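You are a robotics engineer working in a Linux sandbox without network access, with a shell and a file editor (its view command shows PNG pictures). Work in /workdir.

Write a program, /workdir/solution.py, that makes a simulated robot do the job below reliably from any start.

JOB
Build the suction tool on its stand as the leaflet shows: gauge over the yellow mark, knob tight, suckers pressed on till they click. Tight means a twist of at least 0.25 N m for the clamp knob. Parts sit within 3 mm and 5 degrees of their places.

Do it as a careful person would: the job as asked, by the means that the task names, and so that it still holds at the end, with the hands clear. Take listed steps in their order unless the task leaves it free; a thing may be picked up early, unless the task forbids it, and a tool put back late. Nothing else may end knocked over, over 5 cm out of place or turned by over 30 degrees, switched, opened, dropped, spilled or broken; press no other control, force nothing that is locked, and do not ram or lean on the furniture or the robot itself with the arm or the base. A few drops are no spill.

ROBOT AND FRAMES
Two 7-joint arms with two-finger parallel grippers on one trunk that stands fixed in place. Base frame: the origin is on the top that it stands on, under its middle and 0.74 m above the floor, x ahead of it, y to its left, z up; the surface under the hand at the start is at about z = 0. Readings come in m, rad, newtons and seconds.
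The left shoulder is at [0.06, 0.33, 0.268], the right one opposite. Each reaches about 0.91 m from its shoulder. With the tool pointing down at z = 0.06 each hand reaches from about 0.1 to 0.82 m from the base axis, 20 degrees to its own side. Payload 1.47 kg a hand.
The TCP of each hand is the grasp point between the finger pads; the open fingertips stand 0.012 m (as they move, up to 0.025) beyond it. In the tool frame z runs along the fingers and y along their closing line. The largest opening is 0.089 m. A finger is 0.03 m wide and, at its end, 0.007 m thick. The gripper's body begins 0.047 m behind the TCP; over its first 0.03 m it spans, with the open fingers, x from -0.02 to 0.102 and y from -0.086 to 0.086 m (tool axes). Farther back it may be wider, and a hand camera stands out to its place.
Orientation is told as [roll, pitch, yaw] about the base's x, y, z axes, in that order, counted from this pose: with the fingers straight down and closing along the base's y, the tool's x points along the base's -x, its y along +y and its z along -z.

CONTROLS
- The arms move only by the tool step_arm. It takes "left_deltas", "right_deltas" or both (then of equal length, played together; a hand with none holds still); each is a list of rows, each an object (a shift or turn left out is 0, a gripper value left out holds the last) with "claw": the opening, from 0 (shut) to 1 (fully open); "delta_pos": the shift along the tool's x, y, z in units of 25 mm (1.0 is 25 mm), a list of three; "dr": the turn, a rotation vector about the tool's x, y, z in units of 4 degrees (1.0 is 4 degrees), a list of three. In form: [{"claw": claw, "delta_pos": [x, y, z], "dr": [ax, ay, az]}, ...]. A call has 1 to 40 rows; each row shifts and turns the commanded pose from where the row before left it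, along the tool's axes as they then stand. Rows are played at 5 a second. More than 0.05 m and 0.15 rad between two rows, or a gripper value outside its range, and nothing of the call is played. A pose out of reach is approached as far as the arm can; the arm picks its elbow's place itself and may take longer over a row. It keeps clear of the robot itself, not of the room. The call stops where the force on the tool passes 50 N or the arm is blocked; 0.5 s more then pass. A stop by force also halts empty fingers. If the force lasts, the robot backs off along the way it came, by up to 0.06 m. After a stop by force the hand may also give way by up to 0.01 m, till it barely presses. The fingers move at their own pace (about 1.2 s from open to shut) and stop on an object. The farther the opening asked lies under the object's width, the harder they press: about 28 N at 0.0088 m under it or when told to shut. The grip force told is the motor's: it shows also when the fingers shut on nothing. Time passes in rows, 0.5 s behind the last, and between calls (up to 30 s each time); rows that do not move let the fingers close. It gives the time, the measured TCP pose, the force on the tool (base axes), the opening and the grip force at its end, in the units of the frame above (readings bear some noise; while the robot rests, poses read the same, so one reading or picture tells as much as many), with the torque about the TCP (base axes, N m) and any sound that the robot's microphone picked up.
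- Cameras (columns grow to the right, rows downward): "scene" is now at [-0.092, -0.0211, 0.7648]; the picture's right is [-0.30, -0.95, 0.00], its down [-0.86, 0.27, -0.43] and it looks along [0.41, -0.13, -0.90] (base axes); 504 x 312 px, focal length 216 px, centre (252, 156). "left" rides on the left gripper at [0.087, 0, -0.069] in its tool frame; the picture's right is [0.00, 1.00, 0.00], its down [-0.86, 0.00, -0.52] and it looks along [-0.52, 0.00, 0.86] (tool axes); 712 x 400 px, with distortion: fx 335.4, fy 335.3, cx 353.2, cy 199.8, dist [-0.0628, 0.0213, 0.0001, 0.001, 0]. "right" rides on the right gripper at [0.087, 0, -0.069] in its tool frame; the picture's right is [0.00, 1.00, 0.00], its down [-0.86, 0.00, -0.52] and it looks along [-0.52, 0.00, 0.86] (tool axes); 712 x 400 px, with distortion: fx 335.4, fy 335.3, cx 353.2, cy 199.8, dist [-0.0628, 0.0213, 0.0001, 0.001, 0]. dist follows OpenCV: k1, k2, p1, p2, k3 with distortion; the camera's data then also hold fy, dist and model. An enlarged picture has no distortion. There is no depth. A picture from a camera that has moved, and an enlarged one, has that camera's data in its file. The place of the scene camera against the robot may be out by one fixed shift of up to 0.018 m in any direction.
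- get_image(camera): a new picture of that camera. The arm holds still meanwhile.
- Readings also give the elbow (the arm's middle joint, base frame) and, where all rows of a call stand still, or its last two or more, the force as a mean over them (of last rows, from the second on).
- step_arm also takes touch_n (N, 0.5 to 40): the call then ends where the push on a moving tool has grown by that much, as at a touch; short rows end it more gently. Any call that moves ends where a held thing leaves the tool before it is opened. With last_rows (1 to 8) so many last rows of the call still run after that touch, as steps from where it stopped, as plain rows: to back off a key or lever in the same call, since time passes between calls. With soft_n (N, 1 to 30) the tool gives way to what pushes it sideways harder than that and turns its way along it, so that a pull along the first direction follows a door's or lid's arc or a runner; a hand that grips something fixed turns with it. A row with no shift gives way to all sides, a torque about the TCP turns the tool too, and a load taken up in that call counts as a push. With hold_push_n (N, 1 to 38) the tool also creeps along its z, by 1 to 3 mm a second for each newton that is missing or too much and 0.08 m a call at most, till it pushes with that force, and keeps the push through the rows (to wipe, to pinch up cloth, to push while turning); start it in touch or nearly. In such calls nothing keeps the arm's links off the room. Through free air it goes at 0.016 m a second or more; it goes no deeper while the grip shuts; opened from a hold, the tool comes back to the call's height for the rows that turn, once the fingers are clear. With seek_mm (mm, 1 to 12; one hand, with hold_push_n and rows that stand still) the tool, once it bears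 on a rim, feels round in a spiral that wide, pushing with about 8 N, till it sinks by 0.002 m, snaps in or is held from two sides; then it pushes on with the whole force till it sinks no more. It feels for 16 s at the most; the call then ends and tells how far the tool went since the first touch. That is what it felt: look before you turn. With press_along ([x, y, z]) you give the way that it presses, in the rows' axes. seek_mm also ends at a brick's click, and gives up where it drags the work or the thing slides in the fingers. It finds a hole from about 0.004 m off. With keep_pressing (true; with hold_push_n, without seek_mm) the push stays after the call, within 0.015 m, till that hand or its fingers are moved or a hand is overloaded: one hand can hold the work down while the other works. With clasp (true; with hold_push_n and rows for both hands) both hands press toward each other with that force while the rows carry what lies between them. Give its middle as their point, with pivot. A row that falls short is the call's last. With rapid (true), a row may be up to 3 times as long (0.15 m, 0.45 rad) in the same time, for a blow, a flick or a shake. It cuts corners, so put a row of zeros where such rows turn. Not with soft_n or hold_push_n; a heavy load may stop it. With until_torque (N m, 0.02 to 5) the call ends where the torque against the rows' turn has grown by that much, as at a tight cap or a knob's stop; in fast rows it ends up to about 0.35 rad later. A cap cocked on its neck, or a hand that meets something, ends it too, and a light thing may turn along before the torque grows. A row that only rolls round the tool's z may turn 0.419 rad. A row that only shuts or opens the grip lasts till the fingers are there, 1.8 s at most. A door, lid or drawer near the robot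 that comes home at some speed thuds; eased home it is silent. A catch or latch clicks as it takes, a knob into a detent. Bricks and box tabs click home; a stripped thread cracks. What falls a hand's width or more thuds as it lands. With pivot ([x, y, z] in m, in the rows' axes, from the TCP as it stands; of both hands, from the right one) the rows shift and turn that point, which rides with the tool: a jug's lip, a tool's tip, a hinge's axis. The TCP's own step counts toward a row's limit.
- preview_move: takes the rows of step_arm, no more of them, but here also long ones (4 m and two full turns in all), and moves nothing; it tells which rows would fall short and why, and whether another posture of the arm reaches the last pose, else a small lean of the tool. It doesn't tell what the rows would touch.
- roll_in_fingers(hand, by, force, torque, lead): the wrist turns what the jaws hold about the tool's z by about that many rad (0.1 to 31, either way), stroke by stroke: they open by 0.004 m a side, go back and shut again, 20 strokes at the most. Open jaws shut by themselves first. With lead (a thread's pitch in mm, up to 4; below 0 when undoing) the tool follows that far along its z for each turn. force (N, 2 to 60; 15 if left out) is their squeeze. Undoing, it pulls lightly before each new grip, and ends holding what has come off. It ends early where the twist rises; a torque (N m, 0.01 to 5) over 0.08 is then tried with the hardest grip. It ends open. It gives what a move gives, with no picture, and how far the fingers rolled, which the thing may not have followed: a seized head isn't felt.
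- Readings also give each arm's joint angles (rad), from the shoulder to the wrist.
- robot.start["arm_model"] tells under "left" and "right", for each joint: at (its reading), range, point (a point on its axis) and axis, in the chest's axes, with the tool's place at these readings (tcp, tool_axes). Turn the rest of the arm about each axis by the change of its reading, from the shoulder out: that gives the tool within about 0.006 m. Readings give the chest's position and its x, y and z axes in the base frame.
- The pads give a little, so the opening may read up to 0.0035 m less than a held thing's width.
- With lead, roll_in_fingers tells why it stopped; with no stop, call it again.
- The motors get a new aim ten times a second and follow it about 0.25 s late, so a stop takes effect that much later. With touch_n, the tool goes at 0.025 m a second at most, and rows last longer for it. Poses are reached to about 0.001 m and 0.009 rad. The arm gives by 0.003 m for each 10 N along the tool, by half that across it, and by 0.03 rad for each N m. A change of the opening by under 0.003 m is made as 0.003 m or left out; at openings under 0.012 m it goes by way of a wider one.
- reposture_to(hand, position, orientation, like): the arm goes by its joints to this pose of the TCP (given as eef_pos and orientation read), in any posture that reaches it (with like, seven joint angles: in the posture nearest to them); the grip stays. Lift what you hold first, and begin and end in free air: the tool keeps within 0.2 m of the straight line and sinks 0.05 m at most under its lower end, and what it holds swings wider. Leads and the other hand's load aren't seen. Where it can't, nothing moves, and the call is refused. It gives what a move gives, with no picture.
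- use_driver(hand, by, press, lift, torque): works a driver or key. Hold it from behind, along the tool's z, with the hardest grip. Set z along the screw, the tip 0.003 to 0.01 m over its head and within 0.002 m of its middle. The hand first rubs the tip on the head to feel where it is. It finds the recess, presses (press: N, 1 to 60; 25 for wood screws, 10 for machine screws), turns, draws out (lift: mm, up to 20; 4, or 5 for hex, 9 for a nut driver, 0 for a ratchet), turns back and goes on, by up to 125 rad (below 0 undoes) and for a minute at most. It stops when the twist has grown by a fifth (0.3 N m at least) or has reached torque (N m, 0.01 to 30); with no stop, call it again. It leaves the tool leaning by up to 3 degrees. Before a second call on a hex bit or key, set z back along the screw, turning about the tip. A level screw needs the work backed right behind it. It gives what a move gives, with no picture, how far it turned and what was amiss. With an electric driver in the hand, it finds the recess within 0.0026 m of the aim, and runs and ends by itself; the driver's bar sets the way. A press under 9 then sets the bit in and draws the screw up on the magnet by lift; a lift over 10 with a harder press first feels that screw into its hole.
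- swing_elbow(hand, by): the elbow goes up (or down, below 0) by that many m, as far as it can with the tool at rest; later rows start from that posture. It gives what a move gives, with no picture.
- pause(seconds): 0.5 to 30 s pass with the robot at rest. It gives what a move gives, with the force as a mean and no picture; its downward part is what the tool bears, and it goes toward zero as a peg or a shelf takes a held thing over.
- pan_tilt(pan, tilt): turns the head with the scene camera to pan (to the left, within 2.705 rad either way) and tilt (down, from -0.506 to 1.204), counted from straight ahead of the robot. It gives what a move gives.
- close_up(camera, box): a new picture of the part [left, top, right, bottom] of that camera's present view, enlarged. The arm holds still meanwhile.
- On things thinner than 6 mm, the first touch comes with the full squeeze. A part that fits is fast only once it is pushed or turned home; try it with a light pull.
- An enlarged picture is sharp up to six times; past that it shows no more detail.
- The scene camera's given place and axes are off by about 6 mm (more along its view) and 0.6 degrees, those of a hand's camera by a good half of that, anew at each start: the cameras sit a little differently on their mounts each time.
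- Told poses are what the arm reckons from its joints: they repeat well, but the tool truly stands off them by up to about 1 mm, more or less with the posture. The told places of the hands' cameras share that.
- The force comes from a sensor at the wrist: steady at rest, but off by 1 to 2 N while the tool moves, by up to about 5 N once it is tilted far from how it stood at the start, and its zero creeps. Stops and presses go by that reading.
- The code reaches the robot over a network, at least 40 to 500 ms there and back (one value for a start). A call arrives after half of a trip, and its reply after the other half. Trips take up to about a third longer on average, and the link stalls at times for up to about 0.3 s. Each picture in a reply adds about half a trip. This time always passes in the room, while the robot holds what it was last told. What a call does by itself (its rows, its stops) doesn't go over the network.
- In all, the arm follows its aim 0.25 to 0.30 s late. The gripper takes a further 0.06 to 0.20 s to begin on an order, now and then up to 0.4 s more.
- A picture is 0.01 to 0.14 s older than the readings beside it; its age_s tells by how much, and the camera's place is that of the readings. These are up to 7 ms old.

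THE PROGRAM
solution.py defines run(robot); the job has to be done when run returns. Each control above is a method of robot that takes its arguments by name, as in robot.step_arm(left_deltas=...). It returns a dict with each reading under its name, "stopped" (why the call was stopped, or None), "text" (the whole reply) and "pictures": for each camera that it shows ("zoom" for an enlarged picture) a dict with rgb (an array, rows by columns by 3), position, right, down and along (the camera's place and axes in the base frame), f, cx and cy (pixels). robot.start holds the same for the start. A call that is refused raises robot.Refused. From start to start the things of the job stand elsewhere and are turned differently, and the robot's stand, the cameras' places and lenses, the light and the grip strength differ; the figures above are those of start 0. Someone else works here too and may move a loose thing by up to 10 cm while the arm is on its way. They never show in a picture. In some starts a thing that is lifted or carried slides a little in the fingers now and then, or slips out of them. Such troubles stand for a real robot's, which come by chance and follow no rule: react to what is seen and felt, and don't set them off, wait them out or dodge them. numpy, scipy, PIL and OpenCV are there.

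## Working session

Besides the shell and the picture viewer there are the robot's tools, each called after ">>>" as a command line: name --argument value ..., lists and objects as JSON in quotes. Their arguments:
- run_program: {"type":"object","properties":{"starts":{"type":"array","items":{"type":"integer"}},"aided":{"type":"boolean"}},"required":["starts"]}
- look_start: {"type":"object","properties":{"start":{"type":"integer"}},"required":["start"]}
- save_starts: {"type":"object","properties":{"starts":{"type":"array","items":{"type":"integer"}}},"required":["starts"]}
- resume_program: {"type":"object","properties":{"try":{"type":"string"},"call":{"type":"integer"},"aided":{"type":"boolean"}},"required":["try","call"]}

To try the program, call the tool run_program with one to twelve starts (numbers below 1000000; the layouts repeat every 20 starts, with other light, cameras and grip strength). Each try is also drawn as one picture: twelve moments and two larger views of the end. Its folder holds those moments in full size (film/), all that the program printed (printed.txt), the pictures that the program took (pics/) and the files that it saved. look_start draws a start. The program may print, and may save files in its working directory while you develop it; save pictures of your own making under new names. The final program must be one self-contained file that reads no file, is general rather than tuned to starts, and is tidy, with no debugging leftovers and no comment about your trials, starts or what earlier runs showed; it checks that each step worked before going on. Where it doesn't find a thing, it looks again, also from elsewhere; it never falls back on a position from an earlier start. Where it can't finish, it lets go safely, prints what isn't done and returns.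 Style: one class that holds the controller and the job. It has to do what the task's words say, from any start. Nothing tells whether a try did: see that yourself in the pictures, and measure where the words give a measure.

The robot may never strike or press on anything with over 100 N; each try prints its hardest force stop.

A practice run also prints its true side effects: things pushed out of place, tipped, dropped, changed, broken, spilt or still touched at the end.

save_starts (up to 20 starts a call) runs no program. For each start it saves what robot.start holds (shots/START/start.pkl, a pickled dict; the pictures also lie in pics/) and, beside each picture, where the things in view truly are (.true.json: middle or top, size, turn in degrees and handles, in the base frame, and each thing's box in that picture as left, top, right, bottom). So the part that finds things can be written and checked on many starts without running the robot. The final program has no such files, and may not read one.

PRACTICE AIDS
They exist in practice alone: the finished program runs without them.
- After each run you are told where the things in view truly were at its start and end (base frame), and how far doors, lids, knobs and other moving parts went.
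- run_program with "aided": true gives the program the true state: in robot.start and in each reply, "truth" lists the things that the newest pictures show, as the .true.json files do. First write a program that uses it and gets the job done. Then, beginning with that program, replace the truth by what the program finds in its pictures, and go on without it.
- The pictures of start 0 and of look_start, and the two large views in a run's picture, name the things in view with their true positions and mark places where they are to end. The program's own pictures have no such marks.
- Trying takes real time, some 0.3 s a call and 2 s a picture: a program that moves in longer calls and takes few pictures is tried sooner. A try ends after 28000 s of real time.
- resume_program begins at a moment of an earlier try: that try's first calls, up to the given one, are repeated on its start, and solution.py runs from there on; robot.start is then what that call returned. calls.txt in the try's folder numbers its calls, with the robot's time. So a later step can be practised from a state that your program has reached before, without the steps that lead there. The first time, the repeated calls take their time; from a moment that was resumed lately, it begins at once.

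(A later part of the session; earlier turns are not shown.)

```bash
cd /workdir && ls && ls dev && wc -l dev/p*.py && cat dev/mk.sh && cat dev/p1*.py dev/p2*.py
```

```text
__pycache__
dev
pics
runs
shots
solution.py
start0
L.py
X0.pkl
base.py
cal5.npy
dims.py
e1.py
e2.py
e3.py
e4.py
e5.py
final.py
layouts.pkl
lg.py
mk.sh
mont.py
p1_geo.py
p2_models.py
p3_fit.py
p4_find.py
p5_job.py
p6_dev.py
pic.py
scenes0.png
scenes1.png
st.py
sv.py
t.png
t.py
t2.png
t2.py
t3.png
tplan.py
tsurvey.py
  134 dev/p1_geo.py
  158 dev/p2_models.py
  172 dev/p3_fit.py
  140 dev/p4_find.py
  643 dev/p5_job.py
   65 dev/p6_dev.py
    7 dev/pic.py
 1319 total
cd /workdir; cat dev/p1_geo.py dev/p2_models.py dev/p3_fit.py dev/p4_find.py dev/p5_job.py > dev/final.py
if [ "$1" = final ]; then cp dev/final.py solution.py; else cat dev/final.py dev/p6_dev.py > solution.py; fi
python3 -m py_compile solution.py
import itertools
import re

import cv2
import numpy as np
from scipy.optimize import least_squares
from scipy.spatial import ConvexHull
from scipy.spatial.transform import Rotation

MM = 0.001
DEG = np.pi / 180
UP = np.array([0.0, 0.0, 1.0])
DOWN = np.diag([-1.0, 1.0, -1.0, 1.0])


# ---------------------------------------------------------------- poses (4 x 4 matrices)

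def pose(position=(0, 0, 0), turn=(0, 0, 0)):
    result = np.eye(4)
    result[:3, :3] = Rotation.from_rotvec(turn).as_matrix()
    result[:3, 3] = position
    return result


def level(x, y, z, yaw):
    return pose((x, y, z), (0, 0, yaw))


def moved(start, shift=(0, 0, 0), turn=(0, 0, 0)):
    """The pose shifted along, and turned in place about, the base's axes."""
    result = pose(start[:3, 3] + shift, turn)
    result[:3, :3] = result[:3, :3] @ start[:3, :3]
    return result


def apply(frame, points):
    return np.asarray(points) @ frame[:3, :3].T + frame[:3, 3]


def inverse(frame):
    return np.linalg.inv(frame)


def turn_between(start, end):
    return Rotation.from_matrix(end[:3, :3] @ start[:3, :3].T).as_rotvec()


def distance(start, end):
    return np.linalg.norm(end[:3, 3] - start[:3, 3])


def yaw_of(frame):
    return np.arctan2(frame[1, 0], frame[0, 0])


def tilt_of(frame):
    return np.arccos(np.clip(frame[2, 2], -1, 1))


def wrap(angle, period=2 * np.pi):
    return (angle + period / 2) % period - period / 2


def unit(vectors):
    return vectors / np.maximum(np.linalg.norm(vectors, axis=-1, keepdims=True), 1e-12)


# ---------------------------------------------------------------- shapes (drawn in mm)

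# For each colour: the picture layer that shows it, and the sign of its contrast there.
COLOURS = {"black": (0, -1), "white": (0, 1), "metal": (0, 0),
           "blue": (1, -1), "slate": (1, -1), "brass": (1, 1), "red": (2, 1)}


def ring(radius, z, x=0.0, y=0.0, corners=24, phase=0.0):
    angles = phase + np.arange(corners) * 2 * np.pi / corners
    return np.column_stack([x + radius * np.cos(angles), y + radius * np.sin(angles),
                            np.full(corners, float(z))])


def oblong(length, width, z, x=0.0, y=0.0, corner=0.0, steps=2):
    points = []
    for quarter, (sx, sy) in enumerate([(1, 1), (-1, 1), (-1, -1), (1, -1)]):
        for angle in (quarter + np.linspace(0, 1, steps if corner else 1)) * np.pi / 2:
            points.append([x + sx * (length / 2 - corner) + corner * np.cos(angle),
                           y + sy * (width / 2 - corner) + corner * np.sin(angle), z])
    return np.array(points)


def solid(colour, *outlines):
    """A convex body round the outlines, with its edges and the faces on both sides of each."""
    points = np.vstack(outlines) * MM
    hull = ConvexHull(points)
    edges = []
    for face, (corners, others) in enumerate(zip(hull.simplices, hull.neighbors)):
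        for k, other in enumerate(others):
            one, two = hull.equations[face, :3], hull.equations[other, :3]
            if other > face and one @ two < 0.99999:
                edges.append((*points[np.delete(corners, k)], one, two, one + two))
    return {"colour": colour, "edges": edges, "points": points[hull.vertices],
            "planes": np.unique(hull.equations.round(7), axis=0)}


def mark(colour, outline):
    """A flat marking or a hole's rim, drawn anticlockwise as seen from its open side."""
    points = np.asarray(outline, float) * MM
    following = np.roll(points, -1, axis=0)
    normal = unit(np.cross(points, following).sum(axis=0))
    return {"colour": colour,
            "edges": [(a, b, normal, -normal, np.cross(b - a, normal)) for a, b in zip(points, following)]}


def chamfered(length, width, height, chamfer, y=0.0):
    inner = length - 2 * chamfer, width - 2 * chamfer
    return [*(oblong(*inner, z, y=y) for z in (0, height)),
            *(oblong(length, width, z, y=y, corner=chamfer) for z in (chamfer, height - chamfer))]


def shape(*pieces, spacing=1.2, creases=True):
    """Join solids and marks, and spread sample points along all their edges."""
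    rows = []
    for piece in pieces:
        for a, b, one, two, out in piece["edges"]:
            length = np.linalg.norm(b - a)
            count = int(np.ceil(length / (spacing * MM)))
            rows += [[*(a + (b - a) * (k + 0.5) / count), *(b - a) / count, *one, *two, *out,
                      *COLOURS[piece["colour"]], "planes" not in piece] for k in range(count)]
    rows = np.array(rows)
    solids = [piece for piece in pieces if "planes" in piece]
    return {"point": rows[:, 0:3], "step": rows[:, 3:6], "one": rows[:, 6:9], "two": rows[:, 9:12],
            "out": rows[:, 12:15], "layer": rows[:, 15].astype(int), "sign": rows[:, 16],
            "marked": rows[:, 17] > 0, "creases": creases, "solids": solids,
            "corners": np.vstack([piece["points"] for piece in solids])}


def turned(colour, *profile, x=0.0, y=0.0, corners=24, phase=0.0):
    return solid(colour, *(ring(radius, z, x, y, corners, phase) for radius, z in profile))


def stub(colour, *profile, corners=24):
    """A turned piece that lies along x, at half the block's height."""
    return solid(colour, *(ring(radius, x, corners=corners)[:, [2, 0, 1]] + (0, 0, 12) for radius, x in profile))


def lobe(number, z):
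    angles = (number + np.array([-0.38, -0.12, 0.12, 0.38])) * 2 * np.pi / 7
    radii = np.array([18, 21, 21, 18])
    return np.column_stack([radii * np.cos(angles), radii * np.sin(angles), np.full(4, z)])


def holes(colour, z):
    return [mark(colour, ring(radius, z, y=y)) for radius, y in ((3.45, -18), (4.65, 0), (3.45, 18))]


def sucker(squash=1.0):
    profiles = ([(9, 0), (9, 13)], [(9, 10.6), (13.55, 13.6), (9, 16.6)],
                [(9, 16.8), (14.1, 19.8), (9, 22.8)], [(9, 23), (15, 28.4)])
    return shape(*(solid("blue", *(ring(radius, z, corners=32) * (1, squash, 1) for radius, z in profile))
                   for profile in profiles))


# Every shape stands on z = 0. The yellow mark and the gauge lie along x, the pins along y.
NIPPLES = [(x, y) for x in (-34, 34) for y in (-59, 59)]
STAND = shape(
    solid("slate", *chamfered(110, 110, 7.7, 1.5)),
    mark("brass", [(52.5, -17.4, 8), (52.5, 17.4, 8), (28, 0, 8)]),
    turned("metal", (22.5, 7.7), (22.5, 29)),
    turned("red", (30.6, 28.6), (31.3, 29.3), (31.3, 49.3), (30.6, 50), corners=40),
    *(turned("metal", (3, 50), (3, 80.8), (2, 81.8), y=y) for y in (-18, 18)),
    turned("metal", (4, 50), (4, 97.5), (3, 98.5)))
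SHAPES = {
    "block": shape(
        solid("black", *(oblong(44, 56, z, corner=4, steps=4) for z in (0, 23.6))),
        *holes("black", 23.7),
        stub("white", (11, 23), (11, 32)),
        stub("brass", (7, -22), (7, -26.2), corners=6),
        stub("brass", (5, -26.2), (3.7, -39.9))),
    "frame": shape(
        solid("metal", *(oblong(39.5, 95.6, z, corner=0.7) for z in (0, 9.8))),
        *holes("metal", 9.9),
        *(solid("metal", *chamfered(92, 22, 10, 2, y)) for y in (-59, 59)),
        *(mark("black", oblong(46, 6, 10.1, y=y)) for y in (-59, 59)),
        *(turned("brass", (7.8, 10), (7.8, 14), x=x, y=y, corners=6, phase=30 * DEG) for x, y in NIPPLES),
        *(turned("brass", (3.45, 14), (3.45, 22.7), (2.3, 23.8), x=x, y=y) for x, y in NIPPLES)),
    "knob": shape(
        *(solid("black", lobe(k, 8.5), lobe(k, 20.5)) for k in range(7)),
        solid("black", *(lobe(k, z)[[0, 3]] for k in range(7) for z in (8.5, 20.5))),
        turned("black", (11, 0), (11, 8.5)),
        mark("brass", ring(6.2, 20.9)), creases=False),
    "sucker": sucker(),
}

# width: across the pads; tips: the fingertips' height over the part's foot; asked: the opening that
# holds it; yaw: the tool's turn against the part; alike: in how many turns it looks the same;
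# rests: the tilts in which it can lie on the bench; seat: its foot's height when it is on.
PARTS = {
    "block": {"width": 0.056, "tips": 0.004, "asked": 0.0, "yaw": 0, "alike": 1, "rests": [0], "seat": 0.050},
    "frame": {"width": 0.040, "tips": 0.0015, "asked": 0.0, "yaw": 90 * DEG, "alike": 2, "rests": [0], "seat": 0.074},
    "knob": {"width": 0.040, "tips": 0.006, "asked": 0.0, "yaw": 90 * DEG, "alike": 7,
             "rests": [0, 90 * DEG, np.pi], "seat": 0.084},
    "sucker": {"width": 0.030, "tips": 0.010, "asked": 0.016, "yaw": 0, "alike": 24,
               "rests": [0, 84 * DEG, np.pi], "seat": 0.088},
}
MIDDLE = np.array([0.0, 0.0, 0.014])


def lowest(kind, place):
    return apply(place, SHAPES[kind]["corners"])[:, 2].min()


def tipped(kind, tilt, spin=0.0):
    """The part tipped about the line on which it is gripped, resting on z = 0 with its middle over the origin."""
    place = pose(turn=(0, tilt, 0)) @ level(*-MIDDLE, spin - PARTS[kind]["yaw"])
    return moved(place, -lowest(kind, place) * UP)


def on_leaflet(points):
    """Places on the leaflet's face (to the right of and up from the middle of its foot), in its frame."""
    return np.array([(-up * np.sin(30 * DEG), right, up * np.cos(30 * DEG)) for right, up in points])


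# The leaflet faces along x. Its blue drawings serve to find it.
LEAFLET = shape(
    solid("white", on_leaflet([(-210, 0), (210, 0), (210, 305), (-210, 305)]), [(-193, -210, 0), (-193, 210, 0)]),
    *(mark("blue", on_leaflet(drawing)) for drawing in (
        [(58, 98), (66, 84), (184, 84), (193, 98), (174, 116), (76, 116)],
        [(58, 32), (76, 14), (175, 14), (194, 32), (182, 47), (68, 47)],
        [(-74, 35), (-17, 14), (21, 45), (-36, 62)],
        [(-197, 189), (-144, 168), (-108, 198), (-159, 215)],
        [(-97, 168), (-43, 148), (-6, 179), (-60, 196)],
        [(12, 164), (54, 147), (87, 172), (44, 186)],
        [(-185, 27), (-146, 12), (-119, 35), (-157, 47)])), spacing=6)


# The robot's fixed parts, what bounds the bench (in the stand's frame), and each arm as it stands parked.
POSTS = shape(turned("metal", (70, 0), (70, 800), x=-80, corners=12),
              *(turned("metal", (radius, 0), (radius, top), x=60, y=y, corners=12)
                for y in (-330, 330) for radius, top in ((65, 12), (50, 330))), spacing=100)
WALLS = shape(solid("metal", *(oblong(200, 2000, z, x=-430) for z in (0, 900))),
              *(solid("metal", *(oblong(2000, 200, z, y=y) for z in (0, 900))) for y in (-780, 780)), spacing=500)
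PARKED = {hand: shape(solid("metal", ring(120, 215, 60, side * 330), ring(120, 600, 30, side * 345)),
                      turned("metal", (150, 595), (150, 900), x=270, y=side * 215, corners=12), spacing=100)
          for hand, side in (("left", 1), ("right", -1))}


def fingertip(opening):
    """How far the fingertips stand beyond the TCP: the fingers swing on links of 55 mm."""
    return np.sqrt(0.055 ** 2 - (opening / 2 - 0.0089) ** 2) - 0.030


def finger_pieces(opening):
    """The fingers and their links, each as a pair of sections (tool frame, mm)."""
    inner, tip = opening / 2 / MM, fingertip(opening) / MM
    knee = 86 - 0.55 * (44.4 - inner)
    return [[oblong(width, outer - start, z, y=side * (start + outer) / 2) for width, start, outer, z in sections]
            for side in (-1, 1) for sections in (
                [(30, inner, inner + 7, tip), (30, inner, inner + 7, tip - 10)],
                [(30, inner, inner + 13, tip - 10), (30, inner, inner + 13, tip - 42)],
                [(28, inner, inner + 15, tip - 42), (28, 0.8 * inner, inner + 18, -47)],
                [(14, inner, inner + 15, tip - 42), (14, knee - 20, knee, tip - 74)],
                [(14, knee - 20, knee, tip - 74), (14, 50, 54, -88)])]


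def fingers(opening):
    return shape(*(solid("black", *sections) for sections in finger_pieces(opening)), spacing=100)


def gripper_points(opening):
    """Points all over the outside of the gripper, its camera and the wrist (tool frame)."""
    body = [(oblong(50, 104, -46, x=3), oblong(74, 92, -152)), (oblong(26, 40, -81, x=-46), oblong(26, 40, -118, x=-46)),
            (oblong(36, 28, -65, x=92), oblong(36, 28, -97, x=92)), (oblong(10, 12, -83, x=80), oblong(10, 12, -122, x=36))]
    points = [ring(44, z, corners=12) for z in range(-165, -300, -25)]
    for near, far in [*finger_pieces(opening), *body]:
        sizes = np.linalg.norm([near[1] - near[0], near[3] - near[0], far[0] - near[0]], axis=1)
        u, v, w = np.meshgrid(*(np.linspace(0, 1, int(size / 12) + 2) for size in sizes), indexing="ij")
        u, v, w = (share[(u % 1 == 0) | (v % 1 == 0) | (w == 0)][:, None] for share in (u, v, w))
        corner = (1 - w) * near[:, None] + w * far[:, None]
        points.append(corner[0] + u * (corner[1] - corner[0]) + v * (corner[3] - corner[0]))
    return np.vstack(points) * MM


def clearance(points, things, enough=0.03):
    """The least gap between the points and the things, as far as it is under what is enough."""
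    gap = enough
    for model, place in things:
        local = apply(inverse(place), points)
        low, high = model["corners"].min(axis=0) - gap, model["corners"].max(axis=0) + gap
        local = local[np.all((local > low) & (local < high), axis=1)]
        for piece in model["solids"] if len(local) else []:
            gap = min(gap, (local @ piece["planes"][:, :3].T + piece["planes"][:, 3]).max(axis=1).min())
    return gap
```

```bash
cd /workdir && cat dev/p3*.py dev/p4*.py
```

```text
# ---------------------------------------------------------------- pictures

def make_view(picture, correction):
    """A picture as layers (brightness, yellow against blue, red against green, deep blue) with its camera."""
    rgb = picture["rgb"].astype(np.float32)
    brightest = rgb.max(axis=2)
    grey = (rgb.min(axis=2) > 0.65 * brightest) & (brightest > 40) & (brightest < 240)
    if grey.mean() > 0.02:
        cast = np.median(rgb[grey], axis=0)
        rgb *= cast.mean() / cast
    red, green, blue = cv2.split(cv2.GaussianBlur(rgb, (0, 0), 0.8))
    told = np.eye(4)
    told[:3] = np.column_stack([picture[key] for key in ("right", "down", "along", "position")])
    told[:3, :3] = Rotation.from_matrix(told[:3, :3]).as_matrix()
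    layers = [(red + green + blue) / 3, (red + green) / 2 - blue, red - green, blue - 2.2 * red]
    return {"layers": cv2.merge(layers), "told": told, "camera": told @ correction, "size": np.array(rgb.shape[1::-1]),
            "f": picture["f"], "centre": np.array([picture["cx"], picture["cy"]]) - 0.5}


def project(view, points):
    local = apply(inverse(view["camera"]), points)
    return view["centre"] + view["f"] * local[..., :2] / np.maximum(local[..., 2:], 1e-3)


def on_plane(view, pixels, height):
    flat = (np.asarray(pixels, float) - view["centre"]) / view["f"]
    rays = np.concatenate([flat, np.ones(flat.shape[:-1] + (1,))], axis=-1) @ view["camera"][:3, :3].T
    eye = view["camera"][:3, 3]
    return eye + rays * (height - eye[2]) / np.minimum(rays[..., 2:], -1e-3)


def in_picture(view, pixels, margin=3):
    return np.all((pixels > margin) & (pixels < view["size"] - 1 - margin), axis=-1)


def ray_hits(piece, eye, points, reach, inset):
    """Whether the rays from the eye through the points meet the solid within reach times their length."""
    planes = piece["planes"]
    gap = -(planes[:, :3] @ eye + planes[:, 3] + inset)
    rate = (points - eye) @ planes[:, :3].T
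    along = gap / np.where(np.abs(rate) < 1e-12, 1e-12, rate)
    enter = np.where(rate < 0, along, 0).max(axis=1)
    return enter < np.minimum(np.where(rate >= 0, along, np.inf).min(axis=1), reach)


def visible_edges(view, model, place, others=()):
    """The model's edge samples that this view can show, with the contrast to expect across each."""
    eye = view["camera"][:3, 3]
    ray = model["point"] - apply(inverse(place), eye)
    one, two = (np.sum(ray * model[side], axis=1) < 0 for side in ("one", "two"))
    crease = one & two & (np.sum(model["one"] * model["two"], axis=1) < 0.85) & model["creases"]
    index = np.flatnonzero(np.where(model["marked"], one, (one != two) | crease))
    points = apply(place, model["point"][index])
    across = unit(np.cross(ray[index], model["step"][index]))
    across *= np.sign(np.sum(across * model["out"][index], axis=1))[:, None]
    beside = points + 0.5 * MM * across @ place[:3, :3].T
    layer, sign = model["layer"][index], model["sign"][index]
    seen, plain, on_slate = in_picture(view, project(view, points)), crease[index], np.zeros(len(index), bool)
    for body, at in [(model, place), *others]:
        back = inverse(at)
        for piece in body["solids"]:
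            seen &= ~ray_hits(piece, apply(back, eye), apply(back, points), 1.0,
                              0.15 * MM if body is model else 0.0)
            alike = (layer == COLOURS[piece["colour"]][0]) & (sign == COLOURS[piece["colour"]][1])
            alike &= ~model["marked"][index] & ray_hits(piece, apply(back, eye), apply(back, beside), np.inf, 0.0)
            if piece["colour"] == "slate" and body is not model:
                on_slate |= alike
            else:
                plain |= alike
    layer, sign = np.where(on_slate, 3, layer), np.where(on_slate, 1, sign)
    index, plain = index[seen], plain[seen]
    ends = [project(view, apply(place, model["point"][index] + side * model["step"][index] / 2))
            for side in (-1, 1)]
    return {"point": model["point"][index], "step": model["step"][index], "out": model["out"][index],
            "layer": np.where(plain, 0, layer[seen]), "sign": np.where(plain, 0, sign[seen]),
            "weight": np.linalg.norm(ends[1] - ends[0], axis=1) * np.where(plain, 0.3, 1.0),
            "outline": ~plain}


def edge_normals(view, edges, place):
    """Pixels and outward picture normals of the samples, and how a shift in space moves them."""
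    points = apply(place, edges["point"])
    ray = points - view["camera"][:3, 3]
    across = unit(np.cross(ray, edges["step"] @ place[:3, :3].T))
    across *= np.sign(np.sum(across * (edges["out"] @ place[:3, :3].T), axis=1))[:, None]
    flat = across @ view["camera"][:3, :2]
    size = np.maximum(np.linalg.norm(flat, axis=1, keepdims=True), 1e-6)
    gain = view["f"] / (ray @ view["camera"][:3, 2])[:, None] / size
    return project(view, points), flat / size, across * gain


def match_edges(view, edges, pixels, normals, width):
    """For each sample, the offset (px) and the strength (0 to 1) of the likeliest edge across it."""
    reach = int(2.5 * width) + 3
    offsets = np.arange(-reach, reach + 1)
    line = pixels[:, None] + offsets[None, :, None] * normals[:, None]
    aside = normals[:, None, ::-1] * (1, -1)
    values = sum(cv2.remap(view["layers"], (line + k * aside).astype(np.float32), None,
                           cv2.INTER_LINEAR, borderMode=cv2.BORDER_REPLICATE) for k in (-1, 0, 1)) / 3
    rows = np.arange(len(pixels))
    profile = values[rows, :, edges["layer"]]
    fall = profile[:, :-2] - profile[:, 2:]
    sign = edges["sign"][:, None]
    fall = np.where(sign == 0, np.abs(fall), fall * sign)
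    contrast = np.maximum(fall / (values[:, 1:-1, 0] + 15), 0)[:, 1:-1]
    before, middle, after = fall[:, :-2], fall[:, 1:-1], fall[:, 2:]
    strength = contrast ** 2 / (contrast ** 2 + 0.1 ** 2) * ((middle >= before) & (middle > after))
    spot = offsets[2:-2] + 0.5 * (after - before) / np.maximum(2 * middle - before - after, 1e-6)
    best = np.argmax(strength * np.exp(-0.5 * np.minimum(spot / width, 6) ** 2), axis=1)
    return np.clip(spot[rows, best], -reach, reach), strength[rows, best]


def fit(view, model, guess, spread, others=(), reach=2.0, axes=np.eye(3)):
    """Fit the model's edges to the picture, from within about reach mm.

    spread is how far the pose may lie from the guess: three shifts (mm) and three turns (degrees)
    about the axes. Gives the pose and the share of its outline that was found.
    """
    scale = np.array(spread, float) * np.repeat([MM, DEG], 3)
    change, place, share = np.zeros(6), guess, 0.0
    width = reach * MM * view["f"] / distance(view["camera"], guess)
    for step, width in enumerate(np.r_[np.geomspace(max(width, 1.5), 1.2, 9), [1.2] * 3]):
        if step % 4 == 0:
            edges = visible_edges(view, model, place, others)
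            if edges["weight"][edges["outline"]].sum() < 30:
                return guess, 0.0
        pixels, normals, pull = edge_normals(view, edges, place)
        offset, strength = match_edges(view, edges, pixels, normals, width)
        lever = edges["point"] @ place[:3, :3].T
        slope = np.hstack([pull @ axes, np.cross(lever, pull) @ axes]) * scale
        update = np.zeros(6)
        for _ in range(3):
            miss = (offset - slope @ update) / width
            weight = edges["weight"] * strength / (1 + miss ** 2) ** 2 / (5 * width ** 2)
            update = np.linalg.solve((slope.T * weight) @ slope + np.eye(6),
                                     slope.T @ (weight * offset) - change)
        change += update
        place = moved(guess, axes @ (change * scale)[:3], axes @ (change * scale)[3:])
        found = strength / (1 + (offset / 2.0) ** 4)
        share = np.average(found, weights=edges["weight"] * edges["outline"])
    return place, share


def search(view, model, guesses, reach, others=(), slack=0.7):
    """Slide each guess over its level by up to reach mm; gives the one whose outline is best borne out."""
    per_mm = MM * view["f"] / distance(view["camera"], guesses[0])
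    blur = max(1.0, slack * per_mm, reach * per_mm / 20)
    smooth = cv2.GaussianBlur(view["layers"], (0, 0), blur)
    slopes = np.stack([cv2.Sobel(smooth, cv2.CV_32F, 1, 0), cv2.Sobel(smooth, cv2.CV_32F, 0, 1)], axis=-1)
    slopes *= blur / 8 / (smooth[:, :, :1, None] + 15)
    side = np.arange(-reach, reach + 1e-6, 1.3 * blur / per_mm) * MM
    shifts = np.array([(x, y, 0) for x in side for y in side])
    best, best_score = guesses[0], -np.inf
    for guess in guesses:
        edges = visible_edges(view, model, guess, others)
        weight = np.cumsum(edges["weight"] * edges["outline"])
        if not len(weight) or weight[-1] < 10:
            continue
        chosen = np.searchsorted(weight, (np.arange(150) + 0.5) / 150 * weight[-1])
        edges = {key: value[chosen] for key, value in edges.items()}
        normals = edge_normals(view, edges, guess)[1]
        pixels = project(view, apply(guess, edges["point"]) + shifts[:, None])
        u, v = np.moveaxis(np.clip(pixels.round().astype(int), 0, view["size"] - 1), -1, 0)
        slope = slopes[v, u, edges["layer"]]
        fall = -np.sum(slope * normals, axis=-1)
        fall = np.where(edges["sign"] == 0, 0.5 * np.abs(fall), np.maximum(fall * edges["sign"], 0))
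        scores = np.mean(fall ** 2 / (np.sum(slope ** 2, axis=-1) + 0.06 ** 2) * in_picture(view, pixels), axis=1)
        if scores.max() > best_score:
            best, best_score = moved(guess, shifts[scores.argmax()]), scores.max()
    return best


def stitched(tiles):
    """One picture from overlapping enlargements of one view, with their exposures evened out."""
    cx, cy = (max(tile[key] for tile in tiles) for key in ("cx", "cy"))
    corners = np.array([(round(cy - tile["cy"]), round(cx - tile["cx"])) for tile in tiles])
    canvas = np.zeros((*(corners.max(axis=0) + tiles[0]["rgb"].shape[:2]), 3), np.float32)
    for tile, (top, left) in zip(tiles, corners):
        patch = canvas[top:top + tile["rgb"].shape[0], left:left + tile["rgb"].shape[1]]
        shared = patch.any(axis=2)
        patch[:] = tile["rgb"] * (patch[shared].sum() / tile["rgb"][shared].sum() if shared.any() else 1.0)
    return {**tiles[0], "rgb": canvas, "cx": cx, "cy": cy}


def covered(view, things, colours=tuple(COLOURS), margin=2):
    """The part of the picture that these things take up with their pieces of these colours."""
    mask, back = np.zeros(view["size"][::-1], np.uint8), inverse(view["camera"])
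    for model, place in things:
        for piece in model["solids"]:
            points = apply(place, piece["points"])
            if apply(back, points)[:, 2].min() < 0.01:
                points = np.linspace(points[:, None], points[None], 12).reshape(-1, 3)
                points = points[apply(back, points)[:, 2] > 0.01]
            if piece["colour"] in colours and len(points):
                cv2.fillConvexPoly(mask, cv2.convexHull(project(view, points).round().astype(np.int32)), 1)
    return cv2.dilate(mask, np.ones((2 * margin + 1,) * 2, np.uint8)) > 0


def blobs(view, colour, height, smallest, largest, known=(), hiding=tuple(COLOURS)):
    """Pixels of the patches of a colour and a size (mm across, if at this height); the largest first."""
    bright, yellow, red, deep = cv2.split(view["layers"])
    if colour == "black":
        small = cv2.resize(np.clip(bright, 0, 255).astype(np.uint8), None, fx=0.125, fy=0.125)
        window = int(0.07 * view["f"] / view["camera"][2, 3] / 8) * 2 + 3
        ground = cv2.resize(cv2.medianBlur(small, window), bright.shape[::-1])
        mask = (bright < 0.55 * ground) & (np.abs(yellow) < 0.3 * (bright + 15))
    else:
        mask = {"blue": -yellow / 0.35, "brass": yellow / 0.4, "red": red / 0.7}[colour] > bright + 15
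    if colour == "blue":
        mask &= (deep > 0.25 * (bright + 15)) | ~covered(view, known)
        hiding = ("blue", "white")
    mask &= ~covered(view, known, hiding)
    mask = cv2.morphologyEx(mask.astype(np.uint8), cv2.MORPH_OPEN, np.ones((3, 3)))
    _, _, stats, middles = cv2.connectedComponentsWithStats(mask)
    points = on_plane(view, middles[1:], height)
    depth = (points - view["camera"][:3, 3]) @ view["camera"][:3, 2]
    size = np.sqrt(stats[1:, cv2.CC_STAT_AREA]) * depth / view["f"] / MM
    fitting = (size > smallest) & (size < largest) & (np.hypot(*points[:, :2].T) < 1.1)
    return middles[1:][fitting][np.argsort(-size[fitting])]


def best_fit(view, model, guesses, reach, others=(), slack=0.7, spread=(5, 5, 0, 0, 0, 8)):
    found = search(view, model, guesses, reach, others, slack)
    return fit(view, model, found, spread, others, reach=2.5 * slack)


def find_stand(view):
    results = [best_fit(view, STAND, [level(x, y, 0, yaw) for yaw in np.arange(0, 360, 5) * DEG], 6, slack=1.5)
               for x, y, _ in on_plane(view, blobs(view, "red", 0.045, 35, 80)[:4], 0.045)]
    place, share = max(results, key=lambda result: result[1], default=(None, 0))
    return place if share > 0.5 else None


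def find_leaflet(view):
    drawing = on_leaflet([(126, 100)])[0] * MM
    for point in on_plane(view, blobs(view, "blue", drawing[2], 35, 85)[:8], drawing[2]):
        facing = np.arctan2(*(view["camera"][:3, 3] - point)[1::-1])
        guesses = [level(*point, facing + turn) @ pose(-drawing) for turn in np.arange(-100, 101, 4) * DEG]
        place, share = best_fit(view, LEAFLET, guesses, 15, slack=5, spread=(20, 20, 5, 0.5, 0.5, 5))
        if share > 0.4:
            return level(*place[:2, 3], 0, yaw_of(place))
    return None


def guesses_at(view, kind, pixel, tilt, height):
    """Poses of a part whose middle shows at this pixel, tipped by the tilt and resting at the height."""
    flat = abs(np.sin(tilt)) < 0.1
    period = 360 / PARTS[kind]["alike"]
    spins = [0] if kind == "sucker" else np.arange(0, period - 1, 6.5 if flat else 13) * DEG
    sides = [0] if flat else np.arange(0, 360, 15 if tilt > 1 else 45) * DEG
    rests = [tipped(kind, tilt, spin) for spin in spins]
    return [level(*on_plane(view, pixel, height + apply(rest, MIDDLE)[2])[:2], height, side) @ rest
            for rest in rests for side in sides]


def frame_guesses(view, pixels, tilt, height):
    """Poses of the frame that put two of its nipples, level at the height, on two of these pixels."""
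    guesses, nipples = [], np.array([(x, y, 15) for x, y in NIPPLES]) * MM
    for one, two in itertools.permutations(on_plane(view, pixels, height + 0.015), 2):
        for a, b in itertools.combinations(nipples, 2):
            if abs(np.linalg.norm(two - one) - np.linalg.norm(b - a)) < 0.008:
                yaw = np.arctan2(*(two - one)[1::-1]) - np.arctan2(*(b - a)[1::-1])
                guesses += [level(*(one + two) / 2, yaw) @ pose(turn=unit(b - a) * lean) @ pose(-(a + b) / 2)
                            for lean in {tilt, -tilt}]
    return [guess for guess in guesses if lowest("frame", guess) > -0.01]


def locate(view, kind, pixels, others, tilts, heights=(0.0,), spread=(5, 5, 0, 0, 0, 8), around=None):
    """The pose that explains a patch best, with its share. Tilts are tried in turn until one fits well."""
    best = None, 0.0
    for tilt, height in itertools.product(tilts, heights):
        guesses = (frame_guesses(view, pixels, tilt, height) if kind == "frame"
                   else guesses_at(view, kind, pixels, tilt, height))
        guesses = [guess for guess in guesses if around is None or np.hypot(*(guess - around)[:2, 3]) < 0.13]
        if guesses and best[1] < 0.8:
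            result = best_fit(view, SHAPES[kind], guesses, 6, others, 1.0, spread)
            best = max(best, result, key=lambda result: result[1])
    return best


def find_parts(view, known, kinds):
    """Parts of these kinds that lie on the bench, as (kind, pose)."""
    found = []

    def things():
        return [*known, *((SHAPES[kind], place) for kind, place in found)]

    def accept(pixels, *candidates):
        results = [(kind, *locate(view, kind, pixels, things(), PARTS[kind]["rests"]))
                   for kind in candidates if kind in kinds]
        kind, place, share = max(results, key=lambda result: result[2], default=(None, None, 0))
        if share > 0.55:
            found.append((kind, place))

    for pixel in blobs(view, "blue", 0.02, 12, 40, known)[:8]:
        accept(pixel, "sucker")
    for pixel in blobs(view, "black", 0.015, 22, 75, things())[:6]:
        accept(pixel, "knob", "block")
    accept(blobs(view, "brass", 0.015, 6, 22, things())[:12], "frame")
    return found


def find_stray(view, known, kind, stand):
    """The pose of a part that lies on the stand or leans against it, or None."""
    colour, smallest, largest = {"sucker": ("blue", 12, 60), "frame": ("brass", 5, 30)}.get(kind, ("black", 18, 110))
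    patches = blobs(view, colour, 0.04, smallest, largest, known, (colour, "white"))
    tilts = [0, 20 * DEG, 45 * DEG, *PARTS[kind]["rests"][1:]]
    results = [locate(view, kind, pixels, known, tilts, (0.003, 0.028, 0.055, 0.08, 0.1), (6, 6, 15, 12, 12, 12), stand)
               for pixels in ([patches[:8]] if kind == "frame" else patches[:3])]
    place, share = max(results, key=lambda result: result[1], default=(None, 0))
    return place if share > 0.6 else None
```

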